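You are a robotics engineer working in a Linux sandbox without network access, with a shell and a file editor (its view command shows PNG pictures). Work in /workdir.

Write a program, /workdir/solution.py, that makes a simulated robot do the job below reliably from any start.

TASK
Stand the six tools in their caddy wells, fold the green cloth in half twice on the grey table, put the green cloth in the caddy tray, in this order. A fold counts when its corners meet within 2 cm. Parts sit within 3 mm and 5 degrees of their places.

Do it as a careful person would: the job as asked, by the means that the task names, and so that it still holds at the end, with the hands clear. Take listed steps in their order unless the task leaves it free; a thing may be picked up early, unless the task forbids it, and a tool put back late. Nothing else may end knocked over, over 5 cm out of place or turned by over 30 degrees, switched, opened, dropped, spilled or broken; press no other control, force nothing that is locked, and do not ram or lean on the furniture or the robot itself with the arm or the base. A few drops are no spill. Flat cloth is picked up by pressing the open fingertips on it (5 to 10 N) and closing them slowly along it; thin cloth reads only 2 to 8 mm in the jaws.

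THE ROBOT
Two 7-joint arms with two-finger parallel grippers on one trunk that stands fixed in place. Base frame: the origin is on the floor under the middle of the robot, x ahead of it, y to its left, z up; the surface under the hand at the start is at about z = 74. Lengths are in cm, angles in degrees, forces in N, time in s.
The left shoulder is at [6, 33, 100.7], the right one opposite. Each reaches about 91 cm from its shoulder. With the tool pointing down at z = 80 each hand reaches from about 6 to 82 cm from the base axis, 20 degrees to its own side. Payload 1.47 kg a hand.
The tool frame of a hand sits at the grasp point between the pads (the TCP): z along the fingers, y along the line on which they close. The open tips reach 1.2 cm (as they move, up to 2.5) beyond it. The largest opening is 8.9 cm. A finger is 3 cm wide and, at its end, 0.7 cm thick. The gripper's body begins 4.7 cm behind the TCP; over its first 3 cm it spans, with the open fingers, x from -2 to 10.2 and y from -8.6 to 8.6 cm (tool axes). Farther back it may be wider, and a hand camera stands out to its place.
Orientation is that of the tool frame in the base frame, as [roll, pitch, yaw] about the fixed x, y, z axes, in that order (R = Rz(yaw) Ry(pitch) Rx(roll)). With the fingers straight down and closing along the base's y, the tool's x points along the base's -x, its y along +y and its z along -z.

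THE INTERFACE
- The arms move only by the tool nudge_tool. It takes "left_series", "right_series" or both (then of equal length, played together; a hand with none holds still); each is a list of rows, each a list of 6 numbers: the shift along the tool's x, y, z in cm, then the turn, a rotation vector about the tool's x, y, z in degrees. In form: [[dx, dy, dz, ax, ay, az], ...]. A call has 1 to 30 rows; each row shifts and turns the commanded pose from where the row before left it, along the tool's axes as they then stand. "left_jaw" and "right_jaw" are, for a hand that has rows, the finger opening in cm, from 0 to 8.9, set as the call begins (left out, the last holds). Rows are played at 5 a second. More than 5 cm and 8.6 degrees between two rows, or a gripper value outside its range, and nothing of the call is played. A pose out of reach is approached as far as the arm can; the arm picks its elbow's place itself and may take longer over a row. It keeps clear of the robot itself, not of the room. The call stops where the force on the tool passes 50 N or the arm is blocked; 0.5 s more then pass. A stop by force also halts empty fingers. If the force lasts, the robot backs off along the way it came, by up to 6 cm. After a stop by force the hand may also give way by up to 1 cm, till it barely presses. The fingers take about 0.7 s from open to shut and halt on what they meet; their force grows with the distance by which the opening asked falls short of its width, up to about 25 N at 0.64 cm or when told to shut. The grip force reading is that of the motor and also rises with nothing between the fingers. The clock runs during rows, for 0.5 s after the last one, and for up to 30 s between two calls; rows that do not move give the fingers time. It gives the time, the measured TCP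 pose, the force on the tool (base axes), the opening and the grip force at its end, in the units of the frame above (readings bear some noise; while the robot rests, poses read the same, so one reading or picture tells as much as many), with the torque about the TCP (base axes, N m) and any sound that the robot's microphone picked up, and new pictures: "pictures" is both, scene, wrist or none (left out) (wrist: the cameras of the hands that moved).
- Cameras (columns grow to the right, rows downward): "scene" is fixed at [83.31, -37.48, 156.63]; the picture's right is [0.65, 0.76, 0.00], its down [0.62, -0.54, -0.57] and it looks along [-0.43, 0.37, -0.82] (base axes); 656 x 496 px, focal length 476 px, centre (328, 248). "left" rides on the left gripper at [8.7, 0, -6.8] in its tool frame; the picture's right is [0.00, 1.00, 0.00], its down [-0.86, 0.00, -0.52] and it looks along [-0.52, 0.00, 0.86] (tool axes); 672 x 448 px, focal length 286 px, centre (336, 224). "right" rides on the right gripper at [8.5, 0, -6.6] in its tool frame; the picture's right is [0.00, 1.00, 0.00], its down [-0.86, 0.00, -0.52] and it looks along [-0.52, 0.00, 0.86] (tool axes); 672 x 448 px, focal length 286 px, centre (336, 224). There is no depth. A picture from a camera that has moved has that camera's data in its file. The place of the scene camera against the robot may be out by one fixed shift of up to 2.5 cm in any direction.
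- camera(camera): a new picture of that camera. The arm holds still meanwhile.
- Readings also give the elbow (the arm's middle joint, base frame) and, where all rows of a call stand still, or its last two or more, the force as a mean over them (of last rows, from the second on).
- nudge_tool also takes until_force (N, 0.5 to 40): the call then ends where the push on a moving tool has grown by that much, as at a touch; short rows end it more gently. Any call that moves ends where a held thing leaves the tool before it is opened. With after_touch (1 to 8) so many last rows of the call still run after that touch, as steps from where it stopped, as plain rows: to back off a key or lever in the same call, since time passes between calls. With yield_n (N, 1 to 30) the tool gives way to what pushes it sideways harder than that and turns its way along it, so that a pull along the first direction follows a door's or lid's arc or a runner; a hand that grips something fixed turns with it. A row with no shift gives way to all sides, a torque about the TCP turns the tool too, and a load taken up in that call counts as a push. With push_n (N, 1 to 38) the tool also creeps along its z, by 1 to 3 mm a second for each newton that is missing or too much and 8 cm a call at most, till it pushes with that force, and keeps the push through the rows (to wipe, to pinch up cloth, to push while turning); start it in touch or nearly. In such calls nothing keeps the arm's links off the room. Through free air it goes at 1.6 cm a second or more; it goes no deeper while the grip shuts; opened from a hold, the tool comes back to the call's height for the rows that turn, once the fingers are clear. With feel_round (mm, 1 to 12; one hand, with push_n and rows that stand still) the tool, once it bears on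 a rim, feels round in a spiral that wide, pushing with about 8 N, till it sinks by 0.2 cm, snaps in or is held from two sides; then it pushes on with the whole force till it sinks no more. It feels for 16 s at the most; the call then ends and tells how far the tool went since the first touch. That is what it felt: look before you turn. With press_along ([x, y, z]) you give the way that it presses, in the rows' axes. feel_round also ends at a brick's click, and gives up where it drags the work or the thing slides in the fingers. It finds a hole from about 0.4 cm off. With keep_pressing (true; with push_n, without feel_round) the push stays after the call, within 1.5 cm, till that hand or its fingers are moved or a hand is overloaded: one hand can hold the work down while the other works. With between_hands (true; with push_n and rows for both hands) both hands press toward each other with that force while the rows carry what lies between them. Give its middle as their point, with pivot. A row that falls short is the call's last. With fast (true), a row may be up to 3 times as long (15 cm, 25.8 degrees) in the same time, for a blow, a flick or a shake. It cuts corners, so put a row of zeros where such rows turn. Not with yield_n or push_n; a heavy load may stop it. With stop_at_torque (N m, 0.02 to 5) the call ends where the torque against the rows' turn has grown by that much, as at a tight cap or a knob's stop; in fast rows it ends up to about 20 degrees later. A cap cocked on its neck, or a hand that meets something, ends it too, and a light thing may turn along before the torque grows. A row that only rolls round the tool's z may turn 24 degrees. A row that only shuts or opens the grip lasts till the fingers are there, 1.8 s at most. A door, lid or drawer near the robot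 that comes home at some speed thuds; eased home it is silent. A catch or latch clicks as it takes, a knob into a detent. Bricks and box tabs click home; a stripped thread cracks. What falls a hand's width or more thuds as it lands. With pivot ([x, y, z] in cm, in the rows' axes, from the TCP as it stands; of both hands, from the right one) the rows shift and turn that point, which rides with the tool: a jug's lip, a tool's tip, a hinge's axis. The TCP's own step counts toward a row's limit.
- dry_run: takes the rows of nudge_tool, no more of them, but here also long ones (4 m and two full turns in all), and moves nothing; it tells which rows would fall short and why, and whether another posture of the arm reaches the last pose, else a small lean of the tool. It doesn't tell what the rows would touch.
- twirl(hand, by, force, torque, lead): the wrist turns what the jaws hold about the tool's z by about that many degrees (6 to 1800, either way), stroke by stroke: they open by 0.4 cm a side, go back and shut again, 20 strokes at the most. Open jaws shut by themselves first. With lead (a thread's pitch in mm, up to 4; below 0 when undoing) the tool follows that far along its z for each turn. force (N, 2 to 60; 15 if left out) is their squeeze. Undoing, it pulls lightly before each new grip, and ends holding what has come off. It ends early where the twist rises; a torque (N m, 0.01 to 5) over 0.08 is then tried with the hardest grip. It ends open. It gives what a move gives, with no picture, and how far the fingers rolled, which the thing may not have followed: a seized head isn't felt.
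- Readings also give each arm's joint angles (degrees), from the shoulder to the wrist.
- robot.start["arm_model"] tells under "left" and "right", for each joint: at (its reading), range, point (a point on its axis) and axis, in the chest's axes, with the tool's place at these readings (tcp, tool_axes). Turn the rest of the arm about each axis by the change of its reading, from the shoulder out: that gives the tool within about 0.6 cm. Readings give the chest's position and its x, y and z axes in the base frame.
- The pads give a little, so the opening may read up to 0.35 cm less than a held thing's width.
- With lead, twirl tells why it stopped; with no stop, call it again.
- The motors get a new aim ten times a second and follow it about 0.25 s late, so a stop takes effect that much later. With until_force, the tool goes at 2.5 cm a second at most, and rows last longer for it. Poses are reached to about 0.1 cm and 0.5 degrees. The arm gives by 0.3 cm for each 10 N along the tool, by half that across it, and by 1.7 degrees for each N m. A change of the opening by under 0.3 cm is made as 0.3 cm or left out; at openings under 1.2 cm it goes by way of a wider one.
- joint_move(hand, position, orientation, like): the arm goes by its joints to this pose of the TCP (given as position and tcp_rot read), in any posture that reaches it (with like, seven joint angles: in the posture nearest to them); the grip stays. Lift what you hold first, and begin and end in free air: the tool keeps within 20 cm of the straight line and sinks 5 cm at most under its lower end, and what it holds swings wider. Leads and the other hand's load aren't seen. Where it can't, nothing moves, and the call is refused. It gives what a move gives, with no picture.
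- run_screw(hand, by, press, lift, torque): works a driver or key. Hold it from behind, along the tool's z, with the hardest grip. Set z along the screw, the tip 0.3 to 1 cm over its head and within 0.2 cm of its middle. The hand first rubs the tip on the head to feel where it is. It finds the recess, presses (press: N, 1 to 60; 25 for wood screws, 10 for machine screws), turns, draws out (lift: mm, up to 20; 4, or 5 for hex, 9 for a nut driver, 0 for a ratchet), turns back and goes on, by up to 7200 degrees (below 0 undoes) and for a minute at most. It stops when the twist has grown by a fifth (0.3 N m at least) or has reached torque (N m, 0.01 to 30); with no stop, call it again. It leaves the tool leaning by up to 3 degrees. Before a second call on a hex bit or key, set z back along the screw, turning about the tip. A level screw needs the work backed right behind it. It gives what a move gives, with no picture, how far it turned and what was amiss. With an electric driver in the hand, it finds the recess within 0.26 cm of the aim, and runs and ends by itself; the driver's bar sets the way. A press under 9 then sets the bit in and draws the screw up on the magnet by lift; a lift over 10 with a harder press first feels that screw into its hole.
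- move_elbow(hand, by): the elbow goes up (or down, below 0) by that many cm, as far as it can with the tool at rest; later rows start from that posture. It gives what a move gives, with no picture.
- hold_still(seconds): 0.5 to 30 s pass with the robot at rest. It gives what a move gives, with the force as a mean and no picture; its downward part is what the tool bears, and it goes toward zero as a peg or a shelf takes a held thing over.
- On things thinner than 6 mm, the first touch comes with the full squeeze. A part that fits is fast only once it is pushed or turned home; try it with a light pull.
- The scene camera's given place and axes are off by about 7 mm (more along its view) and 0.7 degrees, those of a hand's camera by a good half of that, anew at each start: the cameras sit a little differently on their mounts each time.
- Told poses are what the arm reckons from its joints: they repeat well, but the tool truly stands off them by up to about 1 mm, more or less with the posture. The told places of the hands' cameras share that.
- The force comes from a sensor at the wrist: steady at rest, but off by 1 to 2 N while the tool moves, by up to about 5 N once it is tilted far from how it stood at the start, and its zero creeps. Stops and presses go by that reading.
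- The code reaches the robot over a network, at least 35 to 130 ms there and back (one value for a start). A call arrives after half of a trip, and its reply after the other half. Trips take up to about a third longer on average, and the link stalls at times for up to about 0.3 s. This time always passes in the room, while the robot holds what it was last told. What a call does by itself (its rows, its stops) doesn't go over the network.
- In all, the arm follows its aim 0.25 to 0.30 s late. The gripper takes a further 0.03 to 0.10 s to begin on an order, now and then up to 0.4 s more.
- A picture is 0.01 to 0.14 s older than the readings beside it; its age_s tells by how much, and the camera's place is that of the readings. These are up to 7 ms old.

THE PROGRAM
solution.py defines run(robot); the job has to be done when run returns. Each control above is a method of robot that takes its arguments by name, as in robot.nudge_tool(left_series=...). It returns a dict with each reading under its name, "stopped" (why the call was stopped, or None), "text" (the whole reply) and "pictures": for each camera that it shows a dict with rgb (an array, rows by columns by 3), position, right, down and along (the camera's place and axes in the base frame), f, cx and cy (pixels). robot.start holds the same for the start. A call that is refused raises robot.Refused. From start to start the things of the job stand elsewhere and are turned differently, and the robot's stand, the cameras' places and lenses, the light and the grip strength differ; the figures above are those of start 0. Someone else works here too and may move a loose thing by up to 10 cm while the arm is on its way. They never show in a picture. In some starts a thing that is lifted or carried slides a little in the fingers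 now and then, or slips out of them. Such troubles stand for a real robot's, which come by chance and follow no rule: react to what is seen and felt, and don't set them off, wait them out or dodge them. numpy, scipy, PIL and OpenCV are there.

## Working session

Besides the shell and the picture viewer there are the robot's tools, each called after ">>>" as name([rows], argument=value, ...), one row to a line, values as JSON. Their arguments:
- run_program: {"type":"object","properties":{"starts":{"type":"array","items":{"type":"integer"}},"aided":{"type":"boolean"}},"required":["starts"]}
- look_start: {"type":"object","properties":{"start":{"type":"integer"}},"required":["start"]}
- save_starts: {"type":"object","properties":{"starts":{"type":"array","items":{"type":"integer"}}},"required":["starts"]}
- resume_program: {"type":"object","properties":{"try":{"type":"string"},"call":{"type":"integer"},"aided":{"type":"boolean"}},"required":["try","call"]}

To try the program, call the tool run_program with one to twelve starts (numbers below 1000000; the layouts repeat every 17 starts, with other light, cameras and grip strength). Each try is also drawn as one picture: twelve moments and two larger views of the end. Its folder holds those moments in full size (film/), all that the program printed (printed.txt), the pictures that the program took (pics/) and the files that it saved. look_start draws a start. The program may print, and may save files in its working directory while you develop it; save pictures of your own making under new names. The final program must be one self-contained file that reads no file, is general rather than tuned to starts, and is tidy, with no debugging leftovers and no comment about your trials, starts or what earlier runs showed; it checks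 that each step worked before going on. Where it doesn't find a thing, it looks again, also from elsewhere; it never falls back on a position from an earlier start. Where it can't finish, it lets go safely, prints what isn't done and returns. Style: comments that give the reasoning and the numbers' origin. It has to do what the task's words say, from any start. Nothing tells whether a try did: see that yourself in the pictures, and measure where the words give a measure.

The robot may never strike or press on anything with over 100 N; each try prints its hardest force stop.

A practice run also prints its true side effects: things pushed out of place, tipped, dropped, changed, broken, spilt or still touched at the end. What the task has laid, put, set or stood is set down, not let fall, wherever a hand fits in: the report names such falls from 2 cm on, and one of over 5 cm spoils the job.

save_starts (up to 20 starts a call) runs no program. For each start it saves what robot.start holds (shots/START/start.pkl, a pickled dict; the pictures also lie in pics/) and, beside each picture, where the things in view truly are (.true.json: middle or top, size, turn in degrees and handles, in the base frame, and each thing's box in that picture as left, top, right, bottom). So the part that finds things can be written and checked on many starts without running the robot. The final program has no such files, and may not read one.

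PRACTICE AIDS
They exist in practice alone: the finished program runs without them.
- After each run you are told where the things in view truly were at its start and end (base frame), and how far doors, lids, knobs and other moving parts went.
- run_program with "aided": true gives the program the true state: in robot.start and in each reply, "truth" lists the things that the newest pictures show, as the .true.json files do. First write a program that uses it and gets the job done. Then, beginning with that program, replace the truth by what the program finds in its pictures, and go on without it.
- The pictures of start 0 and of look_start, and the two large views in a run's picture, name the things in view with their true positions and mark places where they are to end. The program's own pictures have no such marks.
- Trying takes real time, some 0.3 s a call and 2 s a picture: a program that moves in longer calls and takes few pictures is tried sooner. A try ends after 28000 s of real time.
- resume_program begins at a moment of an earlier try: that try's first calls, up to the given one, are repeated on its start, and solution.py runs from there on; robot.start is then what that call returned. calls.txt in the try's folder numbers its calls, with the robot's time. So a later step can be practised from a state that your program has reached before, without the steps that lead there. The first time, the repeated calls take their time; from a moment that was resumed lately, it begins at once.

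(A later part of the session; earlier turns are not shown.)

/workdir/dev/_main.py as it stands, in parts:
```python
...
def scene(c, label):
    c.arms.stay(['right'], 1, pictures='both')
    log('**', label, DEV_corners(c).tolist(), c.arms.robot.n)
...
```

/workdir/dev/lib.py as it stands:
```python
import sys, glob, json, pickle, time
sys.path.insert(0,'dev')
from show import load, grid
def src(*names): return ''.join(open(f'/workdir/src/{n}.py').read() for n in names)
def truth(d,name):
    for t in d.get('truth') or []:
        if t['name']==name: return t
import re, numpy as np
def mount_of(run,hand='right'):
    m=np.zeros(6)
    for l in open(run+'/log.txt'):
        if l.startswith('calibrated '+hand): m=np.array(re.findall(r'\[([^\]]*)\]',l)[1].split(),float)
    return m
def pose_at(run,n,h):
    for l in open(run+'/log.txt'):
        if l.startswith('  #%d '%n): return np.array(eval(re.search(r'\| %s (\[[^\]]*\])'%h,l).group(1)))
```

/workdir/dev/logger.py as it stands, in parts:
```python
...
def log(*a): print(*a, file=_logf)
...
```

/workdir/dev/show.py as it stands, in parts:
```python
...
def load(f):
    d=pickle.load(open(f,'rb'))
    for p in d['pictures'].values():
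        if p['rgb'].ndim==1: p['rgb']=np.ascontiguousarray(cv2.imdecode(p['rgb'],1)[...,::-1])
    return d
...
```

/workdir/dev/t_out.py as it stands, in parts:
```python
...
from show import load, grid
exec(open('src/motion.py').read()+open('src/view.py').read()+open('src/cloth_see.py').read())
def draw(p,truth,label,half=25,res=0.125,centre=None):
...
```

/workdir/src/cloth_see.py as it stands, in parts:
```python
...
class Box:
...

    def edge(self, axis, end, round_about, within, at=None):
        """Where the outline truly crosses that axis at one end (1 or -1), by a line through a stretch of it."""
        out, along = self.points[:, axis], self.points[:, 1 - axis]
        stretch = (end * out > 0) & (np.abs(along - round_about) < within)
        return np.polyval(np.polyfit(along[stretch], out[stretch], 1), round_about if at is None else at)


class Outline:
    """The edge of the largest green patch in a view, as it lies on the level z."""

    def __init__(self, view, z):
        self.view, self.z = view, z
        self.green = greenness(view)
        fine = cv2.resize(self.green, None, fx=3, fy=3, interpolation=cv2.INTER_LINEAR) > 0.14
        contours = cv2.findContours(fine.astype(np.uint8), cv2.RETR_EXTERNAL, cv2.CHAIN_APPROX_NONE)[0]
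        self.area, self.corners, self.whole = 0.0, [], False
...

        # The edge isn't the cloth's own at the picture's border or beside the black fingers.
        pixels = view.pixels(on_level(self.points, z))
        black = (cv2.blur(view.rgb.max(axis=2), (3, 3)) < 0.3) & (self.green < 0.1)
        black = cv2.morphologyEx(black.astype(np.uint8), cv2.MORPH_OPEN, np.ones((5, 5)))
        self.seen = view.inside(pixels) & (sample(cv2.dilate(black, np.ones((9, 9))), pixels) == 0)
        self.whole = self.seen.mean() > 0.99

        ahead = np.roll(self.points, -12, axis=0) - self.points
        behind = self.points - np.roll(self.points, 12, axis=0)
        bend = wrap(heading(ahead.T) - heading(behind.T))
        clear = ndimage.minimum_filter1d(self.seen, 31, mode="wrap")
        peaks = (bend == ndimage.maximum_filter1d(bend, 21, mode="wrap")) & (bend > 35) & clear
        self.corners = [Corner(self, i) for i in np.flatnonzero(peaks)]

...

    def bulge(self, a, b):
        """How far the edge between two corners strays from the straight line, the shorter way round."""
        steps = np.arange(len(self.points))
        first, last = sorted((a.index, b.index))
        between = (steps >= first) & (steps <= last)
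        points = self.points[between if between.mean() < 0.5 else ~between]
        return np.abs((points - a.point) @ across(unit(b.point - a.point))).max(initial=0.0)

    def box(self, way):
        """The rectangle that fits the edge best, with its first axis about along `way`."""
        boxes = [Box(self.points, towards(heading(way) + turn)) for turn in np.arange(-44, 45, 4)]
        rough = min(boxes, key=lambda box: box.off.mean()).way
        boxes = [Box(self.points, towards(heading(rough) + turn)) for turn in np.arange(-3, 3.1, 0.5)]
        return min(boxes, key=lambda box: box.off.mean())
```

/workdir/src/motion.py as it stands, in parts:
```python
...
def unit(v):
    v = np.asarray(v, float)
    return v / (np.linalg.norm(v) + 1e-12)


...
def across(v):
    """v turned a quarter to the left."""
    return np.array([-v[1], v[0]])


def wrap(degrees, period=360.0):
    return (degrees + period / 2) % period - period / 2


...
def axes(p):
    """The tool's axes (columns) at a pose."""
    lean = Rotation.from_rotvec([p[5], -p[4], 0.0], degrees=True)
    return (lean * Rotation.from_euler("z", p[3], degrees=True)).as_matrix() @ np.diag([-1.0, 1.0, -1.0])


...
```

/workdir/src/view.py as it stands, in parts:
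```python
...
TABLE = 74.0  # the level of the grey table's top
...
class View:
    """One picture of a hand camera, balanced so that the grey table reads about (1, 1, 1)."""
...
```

View /workdir/viz/a.png

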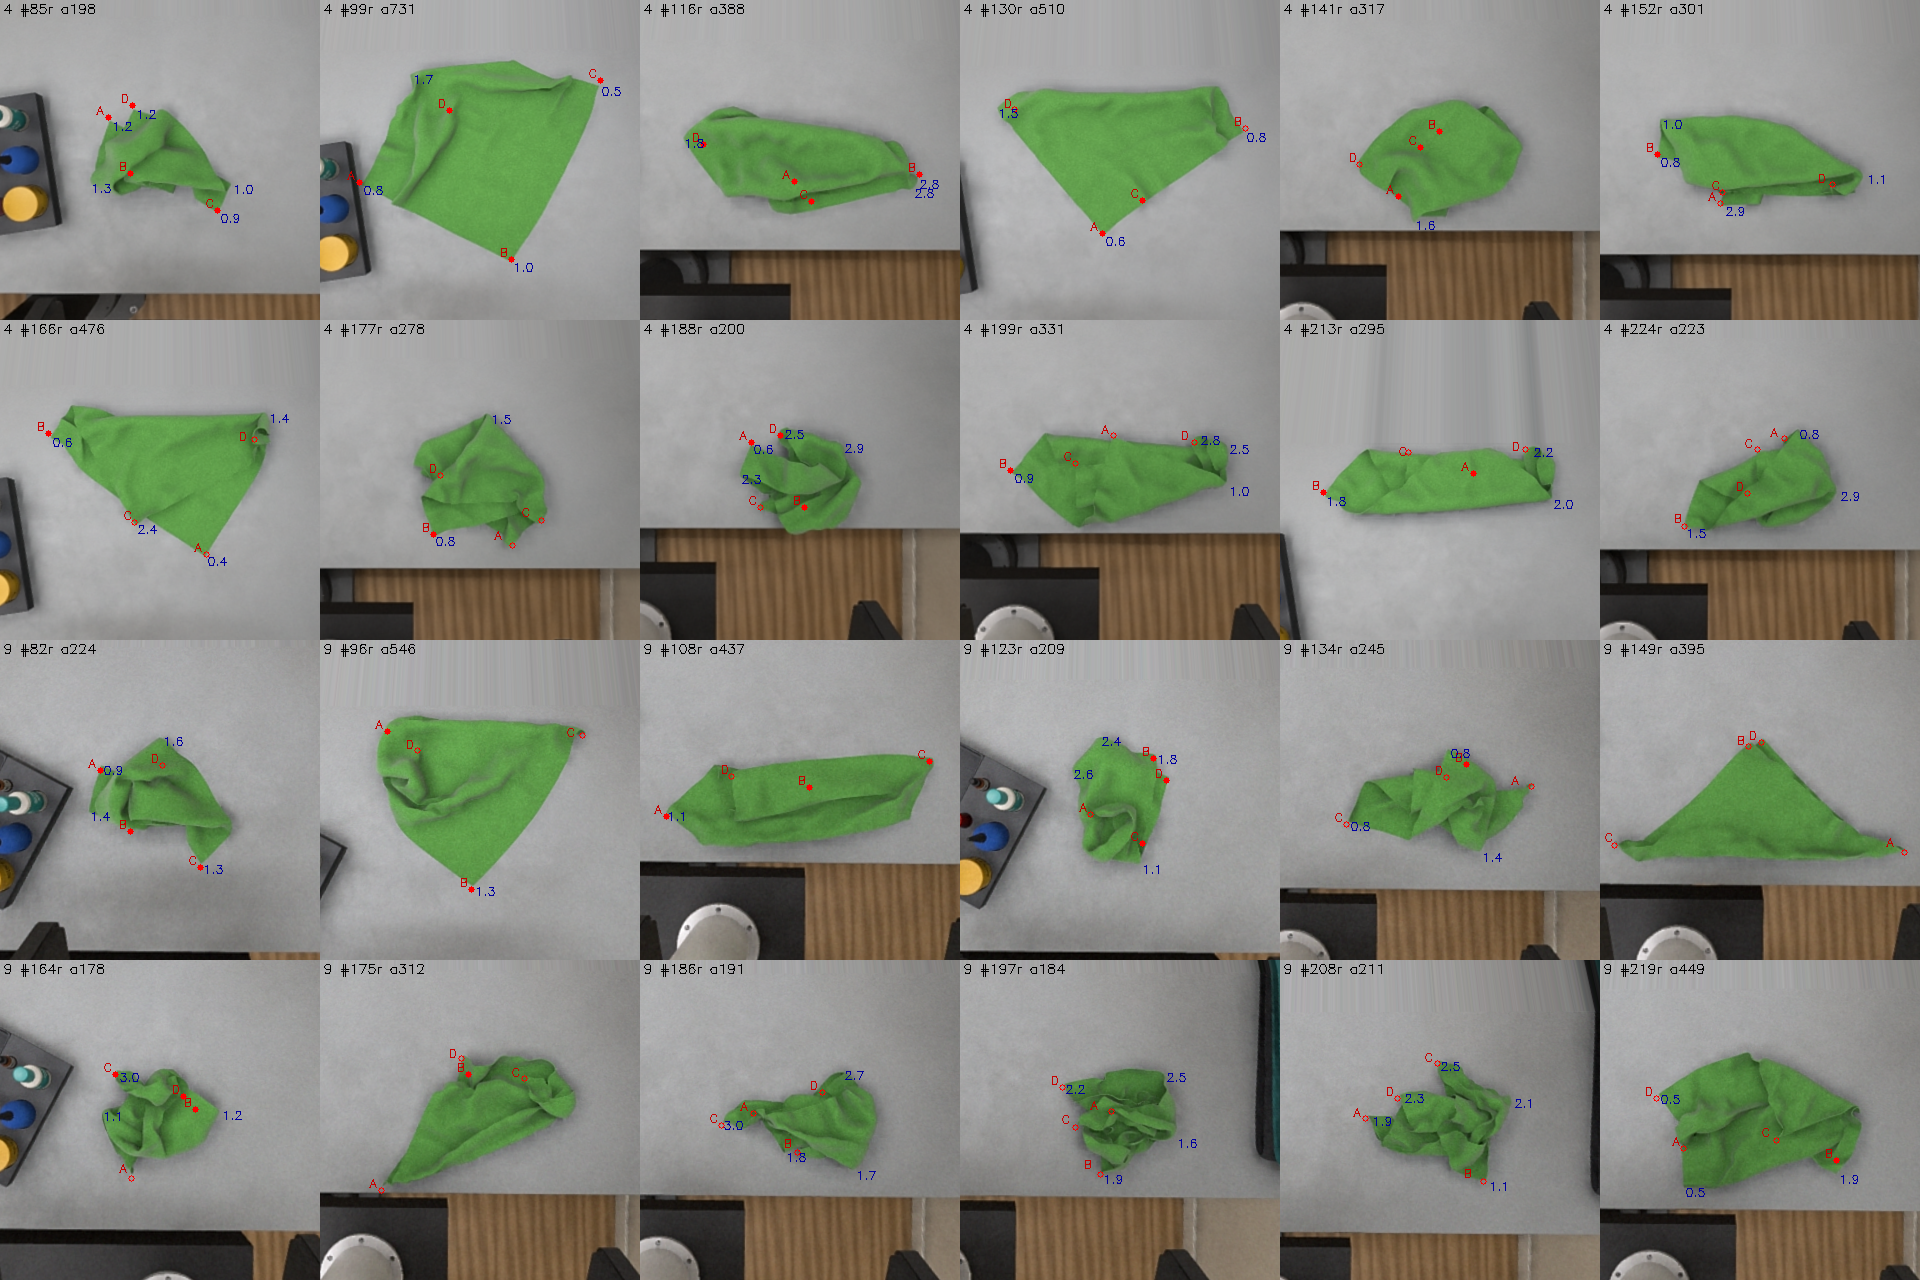

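```bash
cd /workdir && grep -B7 'slipped' runs/014_start9/log.txt | grep -v '^      cloth' | cut -c1-330; grep -h 'calibrated left' runs/01[14]*/log.txt | awk '{print $(NF-1), $NF}' | tr '\n' ';'; grep -h -B1 STRETCH runs/014*/log.txt | grep nudge | grep -oE 'F\[[^]]*\]' | tr '\n' ' '
```

```text
  #113 nudge w714 t318.5 push_n=6 left_jaw=0.0 right_jaw=0.0  | l [26.46, -27.63, 74.15, 115.1, -0.01, -0.45] 1 F[0.3, 0.3, 6.8] g0.25 23.6 j7 10.0 | r [27.72, -60.12, 74.24, -288.9, 0.16, 0.47] 1 F[-1.6, 0.9, 6.1] g0.81 6.9 j7 94.8
  GRIP 3.5 6 0.25 0.81
  #114 nudge w719 t319.5   | l [26.36, -27.45, 75.0, 115.1, -0.18, -0.08] 2 F[0.2, 0.1, -0.2] g0.25 23.9 j7 10.0 | r [27.67, -60.06, 75.39, -288.9, 0.19, 0.57] 2 F[-0.6, 0.0, 0.3] g0.81 6.2 j7 93.4
  #115 nudge w741 t323.2   | l [29.91, -24.87, 109.05, 112.82, 3.42, -7.35] 15 F[0.7, -0.1, -0.1] g0.25 24.0 j7 2.5 | r [29.99, -55.33, 108.92, -291.3, -0.15, -0.37] 15 F[-0.6, 0.2, -0.2] g0.81 6.5 j7 94.4
  #116 nudge w756 t326.5 until_force=2 TOUCH | r [30.11, -60.82, 109.01, -291.3, -0.11, -0.28] 28 F[-0.6, 0.3, 0.4] g0.0 18.3 j7 87.2
STRETCH 35.38732701915715 0.25 0.0 1
  #117 nudge w770 t329.5   | l [55.56, -24.88, 101.7, 112.86, 16.95, -19.97] 12 F[0.4, -0.2, 0.5] g0.25 23.8 j7 -15.9 | r [55.62, -60.28, 101.56, -291.2, -0.0, 0.0] 12 F[-0.5, 0.1, -0.2] g0.0 18.9 j7 67.3
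SETBACK the cloth slipped out
--
  #154 nudge w1080 t437.4 push_n=6 left_jaw=0.0 right_jaw=0.0  | l [23.44, -27.9, 74.21, 99.9, 0.05, -0.3] 1 F[1.2, -0.2, 6.7] g0.31 24.3 j7 1.0 | r [38.0, -45.34, 74.22, -171.9, 0.5, 0.07] 1 F[-1.5, 0.2, 6.1] g0.17 7.5 j7 -32.2
  GRIP 3.5 6 0.31 0.17
  #155 nudge w1083 t438.5   | l [23.27, -27.75, 74.98, 99.9, -0.2, -0.03] 2 F[0.2, 0.1, 0.6] g0.31 23.6 j7 0.9 | r [37.95, -45.35, 75.34, -171.9, 0.5, 0.07] 2 F[-0.3, 0.4, -0.7] g0.11 6.4 j7 -28.5
  #156 nudge w1094 t442.6   | l [29.96, -24.84, 109.13, 60.27, 3.02, -7.38] 17 F[0.1, 0.1, 0.4] g0.31 23.0 j7 -47.0 | r [30.09, -45.82, 109.03, -211.9, -0.34, 0.21] 17 F[-0.2, 0.1, -0.5] g0.11 6.1 j7 17.4
  #157 nudge w1100 t444.9 until_force=2 TOUCH | r [30.1, -49.22, 109.03, -211.9, -0.05, -0.08] 30 F[-0.4, 0.0, -0.3] g0.0 0.0 j7 13.8
STRETCH 23.89556418079613 0.31 0.0 1
  #158 nudge w1105 t446.6   | l [25.95, -24.97, 106.05, 60.02, 0.56, -1.83] 5 F[0.6, -0.1, 0.4] g0.31 23.9 j7 -43.4 | r [25.99, -48.71, 106.05, -211.9, -0.05, -0.08] 5 F[-0.3, 0.4, -0.2] g0.0 0.0 j7 13.5
SETBACK the cloth slipped out
0.01] 0.6201641266119577;-0.29] 0.7527272727272727;-0.24] 0.7758007117437722;0.27] 0.6118421052631579;0.23] 0.6437869822485207;0.26] 0.6784922394678492;0.36] 0.7644394110985278;0.04] 0.7953714981729598;0.54] 0.6471264367816092;-0.19] 0.7087719298245614;0.15] 0.8322903629536921;] 0.6869469026548672;24.0 28.5;18.5 19.0;18.5 24.0;18.5 25.0;19.0 24.0;24.0 13.5;24.0 24.0;19.0 19.0;F[-0.2, 2.2, -0.6] F[0.3, 1.7, -0.6] F[0.2, 1.9, -0.6] F[0.2, 1.4, -0.4] F[0.4, -0.2, -0.4] F[0.3, 2.7, -0.8] F[0.7, 1.5, -0.9] F[0.0, 2.4, -0.4] F[0.4, 2.7, -0.6] F[0.7, 1.4, -0.4] F[0.8, 1.4, -1.0] F[0.7, 0.9, -0.7] F[0.1, 1.6, 0.1] F[0.3, 1.1, 0.2] F[0.1, 1.5, 0.1] F[-0.3, 1.6, -0.8] F[0.3, 2.1, -0.6] F[0.4, 0.9, -1.0] F[0.1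, 1.7, -0.3] F[0.0, 1.7, 0.0] F[-0.5, 3.4, -0.4] F[0.1, 2.1, -0.4] F[0.5, 2.0, -0.3] F[0.1, 1.5, -0.5] F[0.3, 1.5, -0.6] F[0.6, 2.0, -0.6] F[0.8, 1.5, -0.8] F[0.5, 1.5, -0.7] F[0.4, 1.0, -0.6] F[0.5, 1.8, -0.6] F[0.5, 1.2, -0.3] F[0.2, 1.9, -0.5] F[0.2, 2.1, -0.2] F[0.0, 1.8, -0.3] F[-0.2, 1.6, -0.3] F[-0.1, 1.9, -0.1] F[-0.4, 2.6, -0.1] F[-0.1, 1.3, -0.2] F[0.1, 0.7, -0.1] F[-0.3, 1.8, 0.1] F[-0.6, 0.3, 0.4] F[-0.1, 2.6, -0.3] F[-0.4, 0.0, -0.3] F[-0.1, 1.7, -0.4] 
```

```bash
cd /workdir && for d in runs/013* runs/014*; do grep -B1 '^  GRIP' $d/log.txt | grep nudge | grep -oE 'g[0-9.]+ [0-9.]+' | tr '\n' ';' ; echo " $d $(grep -c slipped $d/log.txt)"; done; grep -h calibrated runs/014_start1/log.txt; python3 - <<'E'
import json,glob
d=json.load(open(sorted(glob.glob('/workdir/shots/4/pics/*scene.true.json')+glob.glob('/workdir/shots/4/*scene*.true.json'))[0]))
for t in (d if isinstance(d,list) else d.get('things',d)): print(t)
E
```

```text
 runs/013_start0 0
 runs/013_start1 0
 runs/013_start11 0
 runs/013_start13 0
 runs/013_start2 0
 runs/013_start4 0
 runs/013_start6 0
 runs/013_start9 0
g0.59 3.3;g0.24 24.9;g0.24 24.5;g0.32 24.8;g0.32 9.7;g0.32 25.0;g0.27 24.6;g0.12 7.9;g0.48 6.3;g0.77 10.8;g0.68 5.8;g0.41 24.8;g0.24 25.0;g0.95 24.7;g0.27 6.7;g0.36 24.6;g0.27 11.6;g0.27 8.8;g0.24 24.3;g0.24 25.0;g0.12 24.5;g0.53 16.9;g0.8 17.5;g0.24 25.1;g0.27 6.7;g0.44 15.5; runs/014_start0 0
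g0.11 22.8;g0.65 14.5;g0.47 3.1;g0.29 10.6;g0.61 2.9;g0.43 7.1;g0.29 23.2;g0.29 6.1;g0.29 2.4;g0.65 10.5;g0.4 23.3; runs/014_start1 0
g0.72 3.2;g0.49 4.0;g0.49 4.9;g0.23 26.7;g0.3 4.5;g0.15 28.2;g0.27 7.2;g0.27 4.5;g0.3 8.1;g0.87 27.3; runs/014_start11 0
g0.0 20.7;g0.2 27.9;g0.65 12.9;g0.24 27.6;g0.24 7.0;g0.27 3.9;g0.27 8.4;g0.71 18.0;g0.31 27.4;g0.31 27.7;g0.31 27.9;g0.41 28.3; runs/014_start13 0
g0.31 28.5;g0.29 12.7;g0.36 27.9;g0.23 27.9;g0.47 27.9;g0.29 5.9;g0.31 27.9;g0.0 0.4;g0.23 27.8;g0.21 28.1;g0.29 8.3;g0.23 27.8;g0.23 27.9;g0.29 10.2;g0.52 2.7;g0.23 28.0;g0.23 27.7;g0.0 2.1;g0.23 10.3;g0.29 4.6;g0.23 28.4;g0.23 12.4;g0.29 9.5;g0.47 4.8;g0.23 27.3;g0.23 27.3; runs/014_start2 0
g0.23 26.7;g0.21 27.0;g0.0 18.5;g0.21 26.6;g0.48 3.1;g0.32 8.5;g0.23 9.7;g0.21 26.7;g0.23 27.3;g0.76 21.7;g0.4 26.6;g0.63 20.2;g0.36 27.1;g0.21 27.3;g0.53 16.5;g0.23 26.4;g0.27 26.8; runs/014_start4 0
g0.32 9.7;g0.4 3.6;g0.25 10.4;g0.36 28.0;g0.25 28.0;g0.72 4.9;g0.29 5.7;g0.29 7.5;g0.43 9.1; runs/014_start6 0
g0.73 21.6;g0.28 11.4;g0.28 9.4;g0.25 23.6;g0.81 6.9;g0.28 23.4;g0.25 23.9;g0.31 23.7;g0.31 24.3;g0.17 7.5;g0.73 15.1;g0.28 23.7;g0.39 22.8;g1.01 21.0;g0.64 5.5;g0.2 24.0;g0.56 3.9; runs/014_start9 2
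calibrated right [41.66  0.48 51.9 ] [ 0.21 -0.04 -0.37  0.26 -0.24 -0.07] 0.8226711560044894 18.5 18.5
calibrated left [41.81  0.51 52.14] [-0.27 -0.26  0.02 -0.37  0.13 -0.19] 0.8373983739837398 18.5 19.0
{'name': 'putty pot', 'centre': [38.0, -3.3, 76.9], 'size': [5.0, 5.0, 5.0], 'yaw': -171.0, 'tilt': 0, 'foot_top_z': [74.4, 79.4], 'box': [365, 212, 393, 248]}
{'name': 'lens fluid bottle', 'centre': [45.0, -2.7, 77.4], 'size': [1.6, 1.6, 6.1], 'yaw': -171.0, 'tilt': 0, 'foot_top_z': [74.4, 80.5], 'box': [402, 239, 413, 262]}
{'name': 'air blower', 'centre': [40.5, 6.2, 79.8], 'size': [4.0, 4.0, 10.8], 'yaw': -171.0, 'tilt': 0, 'foot_top_z': [74.4, 85.2], 'box': [411, 182, 435, 227]}
{'name': 'red lens brush', 'centre': [46.9, 7.7, 78.8], 'size': [2.0, 2.0, 8.9], 'yaw': -171.0, 'tilt': 0, 'foot_top_z': [74.4, 83.3], 'box': [446, 203, 465, 239]}
{'name': 'screen spray', 'centre': [34.0, 4.7, 79.5], 'size': [3.0, 3.0, 10.2], 'yaw': -171.0, 'tilt': 0, 'foot_top_z': [74.4, 84.6], 'box': [385, 167, 403, 210]}
{'name': 'swab tube', 'centre': [50.1, -0.9, 78.5], 'size': [2.6, 2.6, 8.2], 'yaw': -171.0, 'tilt': 0, 'foot_top_z': [74.4, 82.6], 'box': [427, 239, 448, 276]}
{'name': 'green cloth', 'centre': [44.2, -34.0, 75.8], 'corners': [[36.5, -44.6, 74.1], [41.1, -46.9, 74.1], [51.1, -27.5, 74.1], [40.9, -25.3, 75.6]], 'top_z': 79.5, 'own_corners': [[51.1, -27.5, 74.1], [42.3, -30.9, 74.1], [36.5, -44.6, 74.1], [52.9, -31.3, 74.1]], 'lies_open': 0.21, 'box': [192, 313, 329, 411]}
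{'name': 'grey table', 'top': [63.5, -52.2, 74.0], 'size': [131.6, 79.0], 'yaw': -90.0}
{'name': 'caddy tray', 'top': [41.8, 1.6, 74.4], 'size': [19.8, 19.8], 'yaw': -171.0}
{'name': 'cleaning caddy', 'centre': [42.6, -3.4, 75.2], 'size': [20.6, 30.6, 2.4], 'yaw': -171.0, 'tilt': 0, 'foot_top_z': [74.0, 76.4], 'box': [300, 176, 485, 344]}
{'name': 'thumb nut', 'centre': [51.3, 29.2, 83.6], 'size': [2.1, 2.1, 1.3], 'yaw': -90.0, 'tilt': 0, 'foot_top_z': [83.0, 84.3], 'box': [546, 153, 559, 164]}
{'name': 'scrap tray', 'centre': [53.5, 20.5, 75.2], 'size': [7.5, 10.0, 2.5], 'yaw': -90.0, 'tilt': 0, 'foot_top_z': [74.0, 76.5], 'box': [489, 191, 554, 245]}
{'name': 'battery cell', 'centre': [51.3, 32.1, 78.1], 'size': [1.8, 1.8, 6.6], 'yaw': -90.0, 'tilt': 0, 'foot_top_z': [74.8, 81.4]}
{'name': 'contact lid', 'centre': [51.3, 35.5, 82.2], 'size': [15.6, 4.4, 1.5], 'yaw': -90.0, 'tilt': 0, 'foot_top_z': [81.5, 83.0], 'box': [535, 123, 601, 176]}
{'name': 'cell frame', 'centre': [51.3, 35.5, 81.0], 'size': [14.6, 3.4, 0.9], 'yaw': -90.0, 'tilt': 0, 'foot_top_z': [80.6, 81.5], 'box': [537, 166, 552, 177]}
{'name': 'scorched cell', 'centre': [51.3, 34.4, 78.1], 'size': [1.8, 1.8, 6.6], 'yaw': -90.0, 'tilt': 0, 'foot_top_z': [74.8, 81.4]}
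```

```bash
cd /workdir && for d in runs/012* runs/014*; do grep -A2 '^  GRIP' $d/log.txt | grep nudge | grep -v push_n | grep -oE '[lr] \[[^|]*' | grep -oE 'g[0-9.]+ [0-9.]+' | awk '{printf "%s/%d ", substr($1,2), $2}' ; echo " $d $(grep -c slipped $d/log.txt)"; done
```

```text
 runs/012_start0 0
 runs/012_start1 1
 runs/012_start11 0
 runs/012_start13 0
 runs/012_start2 0
 runs/012_start4 0
 runs/012_start6 0
 runs/012_start9 0
0.2/24 0.24/24 0.2/25 0.24/24 0.24/25 0.32/25 0.24/25 0.32/25 0.27/9 0.32/24 0.27/9 0.32/24 0.27/24 3.52/0 0.2/25 0.27/24 0.2/25 0.53/4 0.15/24 0.53/4 0.15/24 0.32/24 0.24/25 0.32/25 0.2/25 0.48/12 0.27/7 0.44/24 0.24/7 0.36/25 0.24/11 0.36/24 0.24/11 0.27/8 0.2/23 0.27/8 0.2/23 0.24/25 3.52/0 0.32/24 0.24/24 0.27/24 0.71/16 0.24/25 0.27/4 0.24/25 0.27/6 0.32/24 0.27/6 0.32/25  runs/014_start0 0
3.53/0 0.29/6 0.14/22 0.14/22 0.29/5 0.29/10 0.25/23 0.29/10 0.25/22 0.4/5 0.25/22 0.25/2 0.25/22 0.29/6 0.29/3 0.29/5 0.29/3 0.43/5 0.43/6 0.36/22 0.36/22  runs/014_start1 0
0.27/24 0.23/28 0.27/25 0.23/27 0.19/27 0.23/26 0.19/28 0.23/26 0.3/4 0.15/27 0.3/4 0.15/27 0.27/7 0.27/5 0.27/7 0.27/4 3.04/0 0.8/25 0.8/25  runs/014_start11 0
3.47/0 0.2/28 0.17/27 0.17/27 0.2/27 0.24/27 0.2/6 0.24/27 0.2/6 0.27/4 0.27/8 0.27/4 0.27/8 0.41/28 0.37/28 4.05/0 5.03/0 4.05/0 0.41/28 0.41/27  runs/014_start13 0
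0.29/28 0.29/12 0.29/28 0.29/12 0.29/27 0.23/28 0.29/28 0.23/28 0.47/27 0.29/5 0.44/27 0.29/6 0.29/28 3.48/0 0.23/28 0.23/27 0.23/28 0.21/27 0.29/8 0.21/27 0.29/8 0.23/28 0.23/27 0.23/27 0.23/27 0.29/9 0.23/28 0.29/9 0.23/28 0.23/27 0.23/27 0.23/27 0.23/28 3.48/0 0.23/10 0.29/2 0.29/3 0.23/10 0.23/28 0.23/13 0.23/28 0.23/12 0.29/9 0.23/28 0.29/9 0.23/27 0.23/27 0.23/26 0.23/28 0.23/27  runs/014_start2 0
0.23/26 0.21/26 0.23/26 0.21/26 3.49/0 0.21/26 0.17/26 0.32/27 0.32/7 0.32/27 0.32/7 0.23/9 0.23/9 0.21/27 0.21/26 0.23/26 0.71/20 0.23/27 0.71/19 0.4/26 0.4/26 0.61/18 0.61/18 0.36/26 0.36/26 0.21/26 0.44/27 0.21/26 0.44/26 0.21/27 0.21/26 0.23/26 0.23/26  runs/014_start4 0
0.32/9 0.25/28 0.32/9 0.25/27 0.25/10 0.36/28 0.25/9 0.36/28 0.25/27 0.25/27 0.25/27 0.25/27 0.29/5 0.29/7 0.29/5 0.29/7 0.25/4 0.25/3  runs/014_start6 0
0.36/24 0.28/11 0.36/23 0.28/11 0.28/8 0.28/8 0.25/23 0.81/6 0.25/24 0.81/6 0.28/23 0.28/23 0.25/24 0.31/23 0.25/24 0.31/23 0.31/23 0.11/6 0.31/23 0.11/6 0.64/13 0.53/24 0.28/23 0.28/23 0.39/22 0.39/22 0.87/17 0.84/16 0.28/23 0.25/24 0.2/24 0.25/23 0.2/24 0.25/24  runs/014_start9 2
```

```bash
cd /workdir && python3 - <<'E'
import sys,glob,pickle,json
sys.path.insert(0,'dev')
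import numpy as np
from show import load
seen={}
for f in sorted(glob.glob('runs/014_start*/r*.pkl')):
    d=pickle.load(open(f,'rb'))
    for t in d.get('truth') or []:
        c=t.get('centre') or t.get('top')
        if c and c[1]<-20 and t['name'] not in('green cloth',): seen.setdefault((f.split('/')[1],t['name']),(c,t.get('size'),t.get('yaw'),t.get('corners')))
for k,v in sorted(seen.items()): print(k,v)
E
python3 dev/show.py 2 1 014_start9:197 014_start9:208
```

```text
('014_start0', 'grey table') ([63.5, -37.2, 74.0], [131.6, 79.0], -90.0, None)
('014_start0', 'orange t-shirt') ([88.7, -37.9, 78.4], None, None, [[79.7, -30.8, 74.3], [82.2, -52.7, 74.7], [97.2, -48.0, 74.2], [95.0, -30.3, 80.1]])
('014_start1', 'grey table') ([58.5, -47.2, 74.0], [131.6, 79.0], -90.0, None)
('014_start1', 'orange t-shirt') ([83.7, -47.9, 78.4], None, None, [[74.7, -40.8, 74.3], [77.3, -62.7, 74.7], [92.2, -58.0, 74.2], [90.0, -40.3, 80.1]])
('014_start11', 'grey table') ([58.5, -42.2, 74.0], [131.6, 79.0], -90.0, None)
('014_start11', 'orange t-shirt') ([83.7, -42.9, 78.4], None, None, [[74.7, -35.8, 74.3], [77.2, -57.7, 74.7], [92.2, -53.0, 74.2], [90.0, -35.3, 80.1]])
('014_start13', 'grey table') ([58.5, -42.2, 74.0], [131.6, 79.0], -90.0, None)
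('014_start13', 'orange t-shirt') ([83.7, -42.9, 78.4], None, None, [[74.7, -35.8, 74.3], [77.2, -57.7, 74.7], [92.2, -53.0, 74.2], [90.0, -35.3, 80.1]])
('014_start2', 'grey table') ([58.5, -42.2, 74.0], [131.6, 79.0], -90.0, None)
('014_start2', 'orange t-shirt') ([83.7, -42.9, 78.4], None, None, [[74.7, -35.8, 74.3], [77.2, -57.7, 74.7], [92.2, -53.0, 74.2], [90.0, -35.3, 80.1]])
('014_start4', 'folded black t-shirt') ([48.1, -102.1, 74.9], [28.6, 37.2, 2.0], -91.0, None)
('014_start4', 'grey table') ([63.5, -52.2, 74.0], [131.6, 79.0], -90.0, None)
('014_start4', 'orange t-shirt') ([88.7, -52.9, 78.4], None, None, [[79.7, -45.8, 74.3], [82.2, -67.7, 74.7], [97.1, -63.0, 74.2], [95.0, -45.4, 80.1]])
('014_start6', 'grey table') ([63.5, -42.2, 74.0], [131.6, 79.0], -90.0, None)
('014_start9', 'folded black t-shirt') ([43.1, -97.1, 74.9], [28.6, 37.2, 2.0], -91.0, None)
('014_start9', 'folded teal t-shirt') ([41.4, -97.6, 76.9], [28.6, 37.2, 2.0], -89.0, None)
('014_start9', 'grey table') ([58.5, -47.2, 74.0], [131.6, 79.0], -90.0, None)
('014_start9', 'orange t-shirt') ([83.7, -47.9, 78.4], None, None, [[74.7, -40.8, 74.3], [77.3, -62.7, 74.7], [92.2, -58.0, 74.2], [90.0, -40.3, 80.1]])
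2
```

View /workdir/viz/a.png

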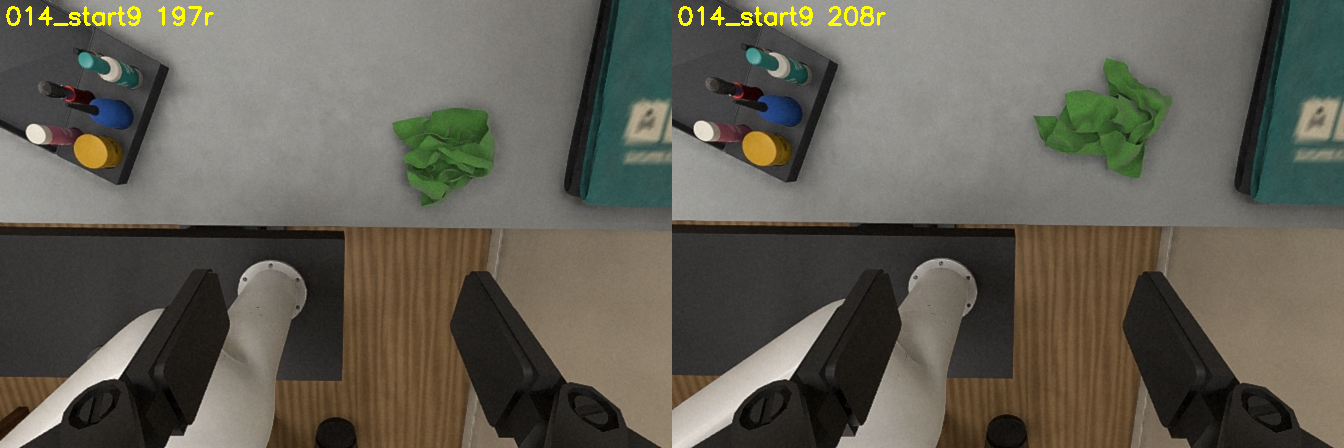

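```bash
cd /workdir && cp -r src src_014 && python3 - <<'E'
import re
s=open('src/cloth_see.py').read()
old=s[s.index("    def edge(self, axis"):s.index("class Outline:")]
new='''    def edge(self, axis, end, round_about, within, at=None):
        """Where the outline truly crosses that axis at one end (1 or -1), by a line through a stretch of it."""
        out, along = self.points[:, axis], self.points[:, 1 - axis]
        stretch = (end * out > 0) & (np.abs(along - round_about) < within)
        return np.polyval(np.polyfit(along[stretch], out[stretch], 1), round_about if at is None else at)

    def corner(self, *ends):
        """Where the two sides at a corner would meet, and how far short of that the cloth ends."""
        at = np.array(ends) * self.size / 2
        meeting = np.array([self.edge(k, ends[k], at[1 - k] - 6 * ends[1 - k], 3, at[1 - k]) for k in (0, 1)])
        return meeting, np.linalg.norm(self.points - meeting, axis=1).min()


'''
s=s.replace(old,new)
old=s[s.index("    def bulge(self"):s.index("    def box(self")]
new='''    def between(self, a, b):
        """The edge from one corner to another, the shorter way round, and the way into the cloth from it."""
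        steps = int(wrap(b.index - a.index, len(self.points)))
        edge = self.points[(a.index + np.sign(steps) * np.arange(abs(steps))) % len(self.points)]
        return edge, np.sign(steps) * across(unit(b.point - a.point))

'''
s=s.replace(old,new)
s=s.replace('''np.roll(self.points, -12, axis=0)''','''np.roll(self.points, -18, axis=0)''').replace('''np.roll(self.points, 12, axis=0)''','''np.roll(self.points, 18, axis=0)''')
s=s.replace('ndimage.maximum_filter1d(bend, 21, mode="wrap")','ndimage.maximum_filter1d(bend, 31, mode="wrap")')
open('src/cloth_see.py','w').write(s)
E
cat > dev/flat.py <<'E'
from lib import *
exec(src('motion','view','caddy','cloth_see'))
np.set_printoptions(precision=1,suppress=True,linewidth=250)
for pat in sys.argv[1:]:
  for run in sorted(glob.glob('runs/'+pat)):
    m=mount_of(run) if mount_of(run).any() else mount_of('runs/014_start13')
    for n in [int(l.split()[-1]) for l in open(run+'/log.txt') if l.startswith('== ') and l.split()[-1].isdigit()]:
        if not glob.glob(f'{run}/r{n:03d}.pkl'): continue
        d=load(f'{run}/r{n:03d}.pkl'); t=truth(d,'green cloth')
        if 'right' not in d['pictures'] or not t: continue
        o=Outline(View(d['pictures']['right'],m),TABLE+.12)
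        if o.area<880: continue
        b=o.box(np.array([0,-1.])); E=((-1,-1),(1,-1),(1,1),(-1,1))
        K,S=map(np.array,zip(*[b.corner(*e) for e in E]))
        c=(np.array(t['own_corners'])[:,:2]-b.middle)@b.axes.T
        idx=[np.linalg.norm(c-k,axis=1).argmin() for k in K]
        print(run[5:],n,'a%d'%o.area,b.size,'mis %.1f'%b.misfit,'sides',np.linalg.norm(K-np.roll(K,-1,0),axis=1),'short',S,'true',''.join('ABCD'[i] for i in idx),np.linalg.norm(c[idx]-K,axis=1),np.array(t['own_corners'])[idx,2]-74.1)
E
python3 dev/flat.py '01[2-4]*' '02[34]*'
```

```text
012_start0 129 a984 [31.7 31.5] mis 1.5 sides [32.1 31.9 31.  31.1] short [0.5 1.4 0.6 1.8] true ABCD [0.6 1.4 0.4 2.3] [0.  0.  0.  1.5]
012_start0 142 a987 [31.7 31.5] mis 1.5 sides [31.8 31.8 31.3 31.9] short [1.2 0.4 1.9 0.9] true DCBA [1.4 0.8 2.3 1. ] [0.  0.6 1.5 1.1]
012_start0 194 a895 [31.8 29. ] mis 1.6 sides [32.2 29.  31.5 27.3] short [0.6 2.  0.1 0.2] true ABCD [0.8 4.1 1.1 2.4] [0.  0.  1.5 0.1]
012_start0 435 a926 [31.1 31.1] mis 2.7 sides [29.5 30.7 29.2 26.7] short [0.1 1.1 0.9 0.1] true CDAB [0.6 2.6 0.6 2. ] [0.  1.4 0.  1.2]
012_start1 129 a975 [31.5 31.5] mis 1.3 sides [31.7 31.6 31.5 31.4] short [0.7 1.2 0.9 1.4] true ADCB [0.9 2.  1.4 2.5] [0.1 0.  1.7 2.3]
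012_start1 142 a886 [31.8 28.7] mis 1.5 sides [31.9 27.6 31.5 28.5] short [0.8 0.4 0.3 0. ] true BCDA [0.9 0.5 2.5 0.7] [0.  0.  0.3 0.7]
012_start1 155 a988 [31.8 31.5] mis 1.4 sides [31.8 31.5 31.6 31.4] short [1.  1.5 0.7 1.8] true ADCB [1.1 2.2 1.2 2.5] [0.  0.  1.5 1.8]
012_start1 194 a986 [31.9 31.4] mis 1.3 sides [30.7 31.2 31.3 31. ] short [0.4 0.6 0.9 0.9] true ADCB [0.6 1.8 1.4 1.9] [0.  0.  1.3 2.2]
012_start13 158 a883 [31.7 28.3] mis 1.4 sides [32.1 28.2 31.4 28.5] short [2.1 0.5 1.1 0.8] true BCDA [3.6 0.6 3.6 3. ] [0.  0.3 0.5 1.3]
012_start4 124 a978 [31.6 31.5] mis 1.5 sides [31.2 31.2 31.4 31.5] short [1.1 0.2 0.5 2. ] true ADCB [2.5 0.5 0.6 3.1] [2.6 0.4 1.4 1.1]
012_start4 211 a916 [31.  30.6] mis 2.5 sides [31.2 31.4 26.2 29.9] short [2.  0.5 2.  0.3] true BADC [3.2 0.6 2.9 1.8] [1.5 0.  1.1 0. ]
012_start6 236 a899 [31.9 28.8] mis 1.5 sides [31.4 29.1 31.6 27.7] short [0.2 1.  0.  0.2] true ABCD [0.2 0.8 0.5 3.5] [0.  0.6 2.1 0.2]
012_start9 387 a905 [31.5 31.1] mis 4.1 sides [31.2 27.9 20.2 32.1] short [1.7 0.9 2.2 1.1] true DABC [2.1 2.4 8.  1.6] [0.1 0.3 1.6 1.5]
013_start0 45 a892 [31.5 30.7] mis 4.5 sides [31.7 31.4 18.8 27.7] short [0.3 0.1 0.2 3. ] true DCBA [ 0.5  0.6  0.3 11. ] [0.  0.3 0.9 0. ]
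013_start0 64 a948 [31.4 30.8] mis 1.1 sides [29.8 31.  31.5 29.8] short [0.4 0.2 0.5 0.1] true DCBA [0.2 0.8 0.3 0.6] [0.1 0.6 0.  0. ]
013_start1 59 a941 [31.2 31.3] mis 2.2 sides [30.  30.7 31.1 28. ] short [0.5 0.  0.2 0.1] true BCDA [1.2 0.7 0.3 0.2] [0.5 0.6 0.9 0. ]
013_start1 74 a952 [31.4 30.9] mis 1.1 sides [31.2 30.7 30.5 29.4] short [0.2 0.  0.1 0.4] true BCDA [0.4 0.5 0.5 0.3] [0.  0.4 0.7 0. ]
013_start11 57 a916 [31.  30.7] mis 1.4 sides [29.2 29.1 31.2 30. ] short [0.3 0.5 0.4 0.1] true BCDA [0.9 0.8 0.6 0.3] [0.  1.5 0.  0. ]
013_start13 75 a922 [31.2 30.6] mis 2.0 sides [29.3 30.  31.3 31. ] short [0.5 0.  0.  0.2] true DCBA [0.7 0.2 0.5 0.4] [0.3 1.7 0.  0. ]
013_start13 94 a948 [31.7 30.4] mis 1.1 sides [31.6 29.3 30.7 30.3] short [0.1 0.1 0.4 0.1] true DCBA [0.1 0.3 2.1 0.2] [0.3 1.  0.  0. ]
013_start2 76 a902 [29.4 31.1] mis 1.8 sides [31.3 30.2 28.6 31. ] short [0.1 0.1 0.2 0.2] true DCBA [0.2 0.1 2.2 0.3] [0.3 0.  0.  0.7]
013_start4 37 a949 [31.3 31.1] mis 1.5 sides [30.9 29.6 31.3 31.2] short [0.5 0.2 0.5 0.1] true BCDA [0.8 0.6 0.2 0.4] [0.  0.6 0.4 0. ]
013_start6 59 a900 [30.8 30.3] mis 2.3 sides [32.  26.4 29.9 30.5] short [0.3 0.3 0.1 0.1] true DCBA [0.4 0.4 2.7 0.6] [0.3 0.7 0.  1.7]
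013_start6 78 a942 [31.2 30.8] mis 0.8 sides [30.3 29.5 31.8 31.1] short [0.4 0.3 0.3 0.1] true DCBA [0.6 0.5 0.1 0.4] [0.1 1.5 0.  1.1]
013_start9 37 a936 [31.2 30.8] mis 1.4 sides [28.8 30.6 30.8 30.8] short [0.3 0.7 1.2 0.3] true BCDA [0.4 0.6 2.3 0.2] [0. 0. 0. 0.]
014_start1 116 a913 [31.8 30. ] mis 1.9 sides [29.6 29.7 31.6 28.1] short [0.2 1.  0.1 0.9] true ABCD [0.4 1.5 0.4 2.8] [0.1 0.  0.  0.3]
014_start1 130 a943 [31.1 31.1] mis 2.1 sides [31.1 30.5 28.5 30. ] short [0.2 0.9 0.3 0.5] true ABCD [0.2 2.1 0.7 2.3] [0.3 0.  0.  0.9]
014_start11 130 a918 [31.5 30.1] mis 2.5 sides [31.1 31.2 27.3 30.3] short [0.  0.1 0.9 0.3] true BCDA [0.3 0.5 1.3 0.4] [0.2 0.7 0.  0. ]
014_start13 118 a956 [31.5 31. ] mis 0.9 sides [29.9 31.2 31.3 30. ] short [0.1 0.3 0.1 0.2] true ABCD [0.7 0.3 0.6 0.3] [1.  0.1 0.  0. ]
014_start2 174 a916 [31.6 29.9] mis 1.1 sides [30.3 29.4 31.4 30.6] short [0.1 0.7 0.1 0.1] true ABCD [0.2 2.9 0.2 0.3] [0.2 0.4 0.3 0.6]
014_start6 129 a936 [31.1 30.7] mis 0.9 sides [31.5 30.7 29.2 30.7] short [0.9 0.3 0.7 0.1] true DCBA [1.4 0.2 1.3 0.2] [1.6 0.2 0.7 0. ]
023_start13 1 a956 [31.5 31. ] mis 1.0 sides [29.9 31.3 31.3 30.1] short [0.1 0.3 0.  0.3] true ABCD [0.7 0.4 0.6 0.3] [1.  0.1 0.  0. ]
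023_start13 20 a975 [31.6 31.3] mis 1.5 sides [31.  29.8 31.2 31.5] short [0.  0.1 0.6 0.4] true ABCD [0.3 0.2 1.8 0.2] [0.6 0.1 0.  0. ]
023_start13 39 a994 [31.7 31.6] mis 0.4 sides [31.3 31.9 31.2 32. ] short [0.1 0.3 0.5 0.4] true ABCD [0.5 0.6 0.2 0.3] [0.5 0.1 0.  0. ]
024_start13 1 a956 [31.5 31. ] mis 1.0 sides [29.9 31.3 31.2 30.1] short [0.1 0.3 0.  0.3] true ABCD [0.7 0.3 0.6 0.3] [1.  0.1 0.  0. ]
```

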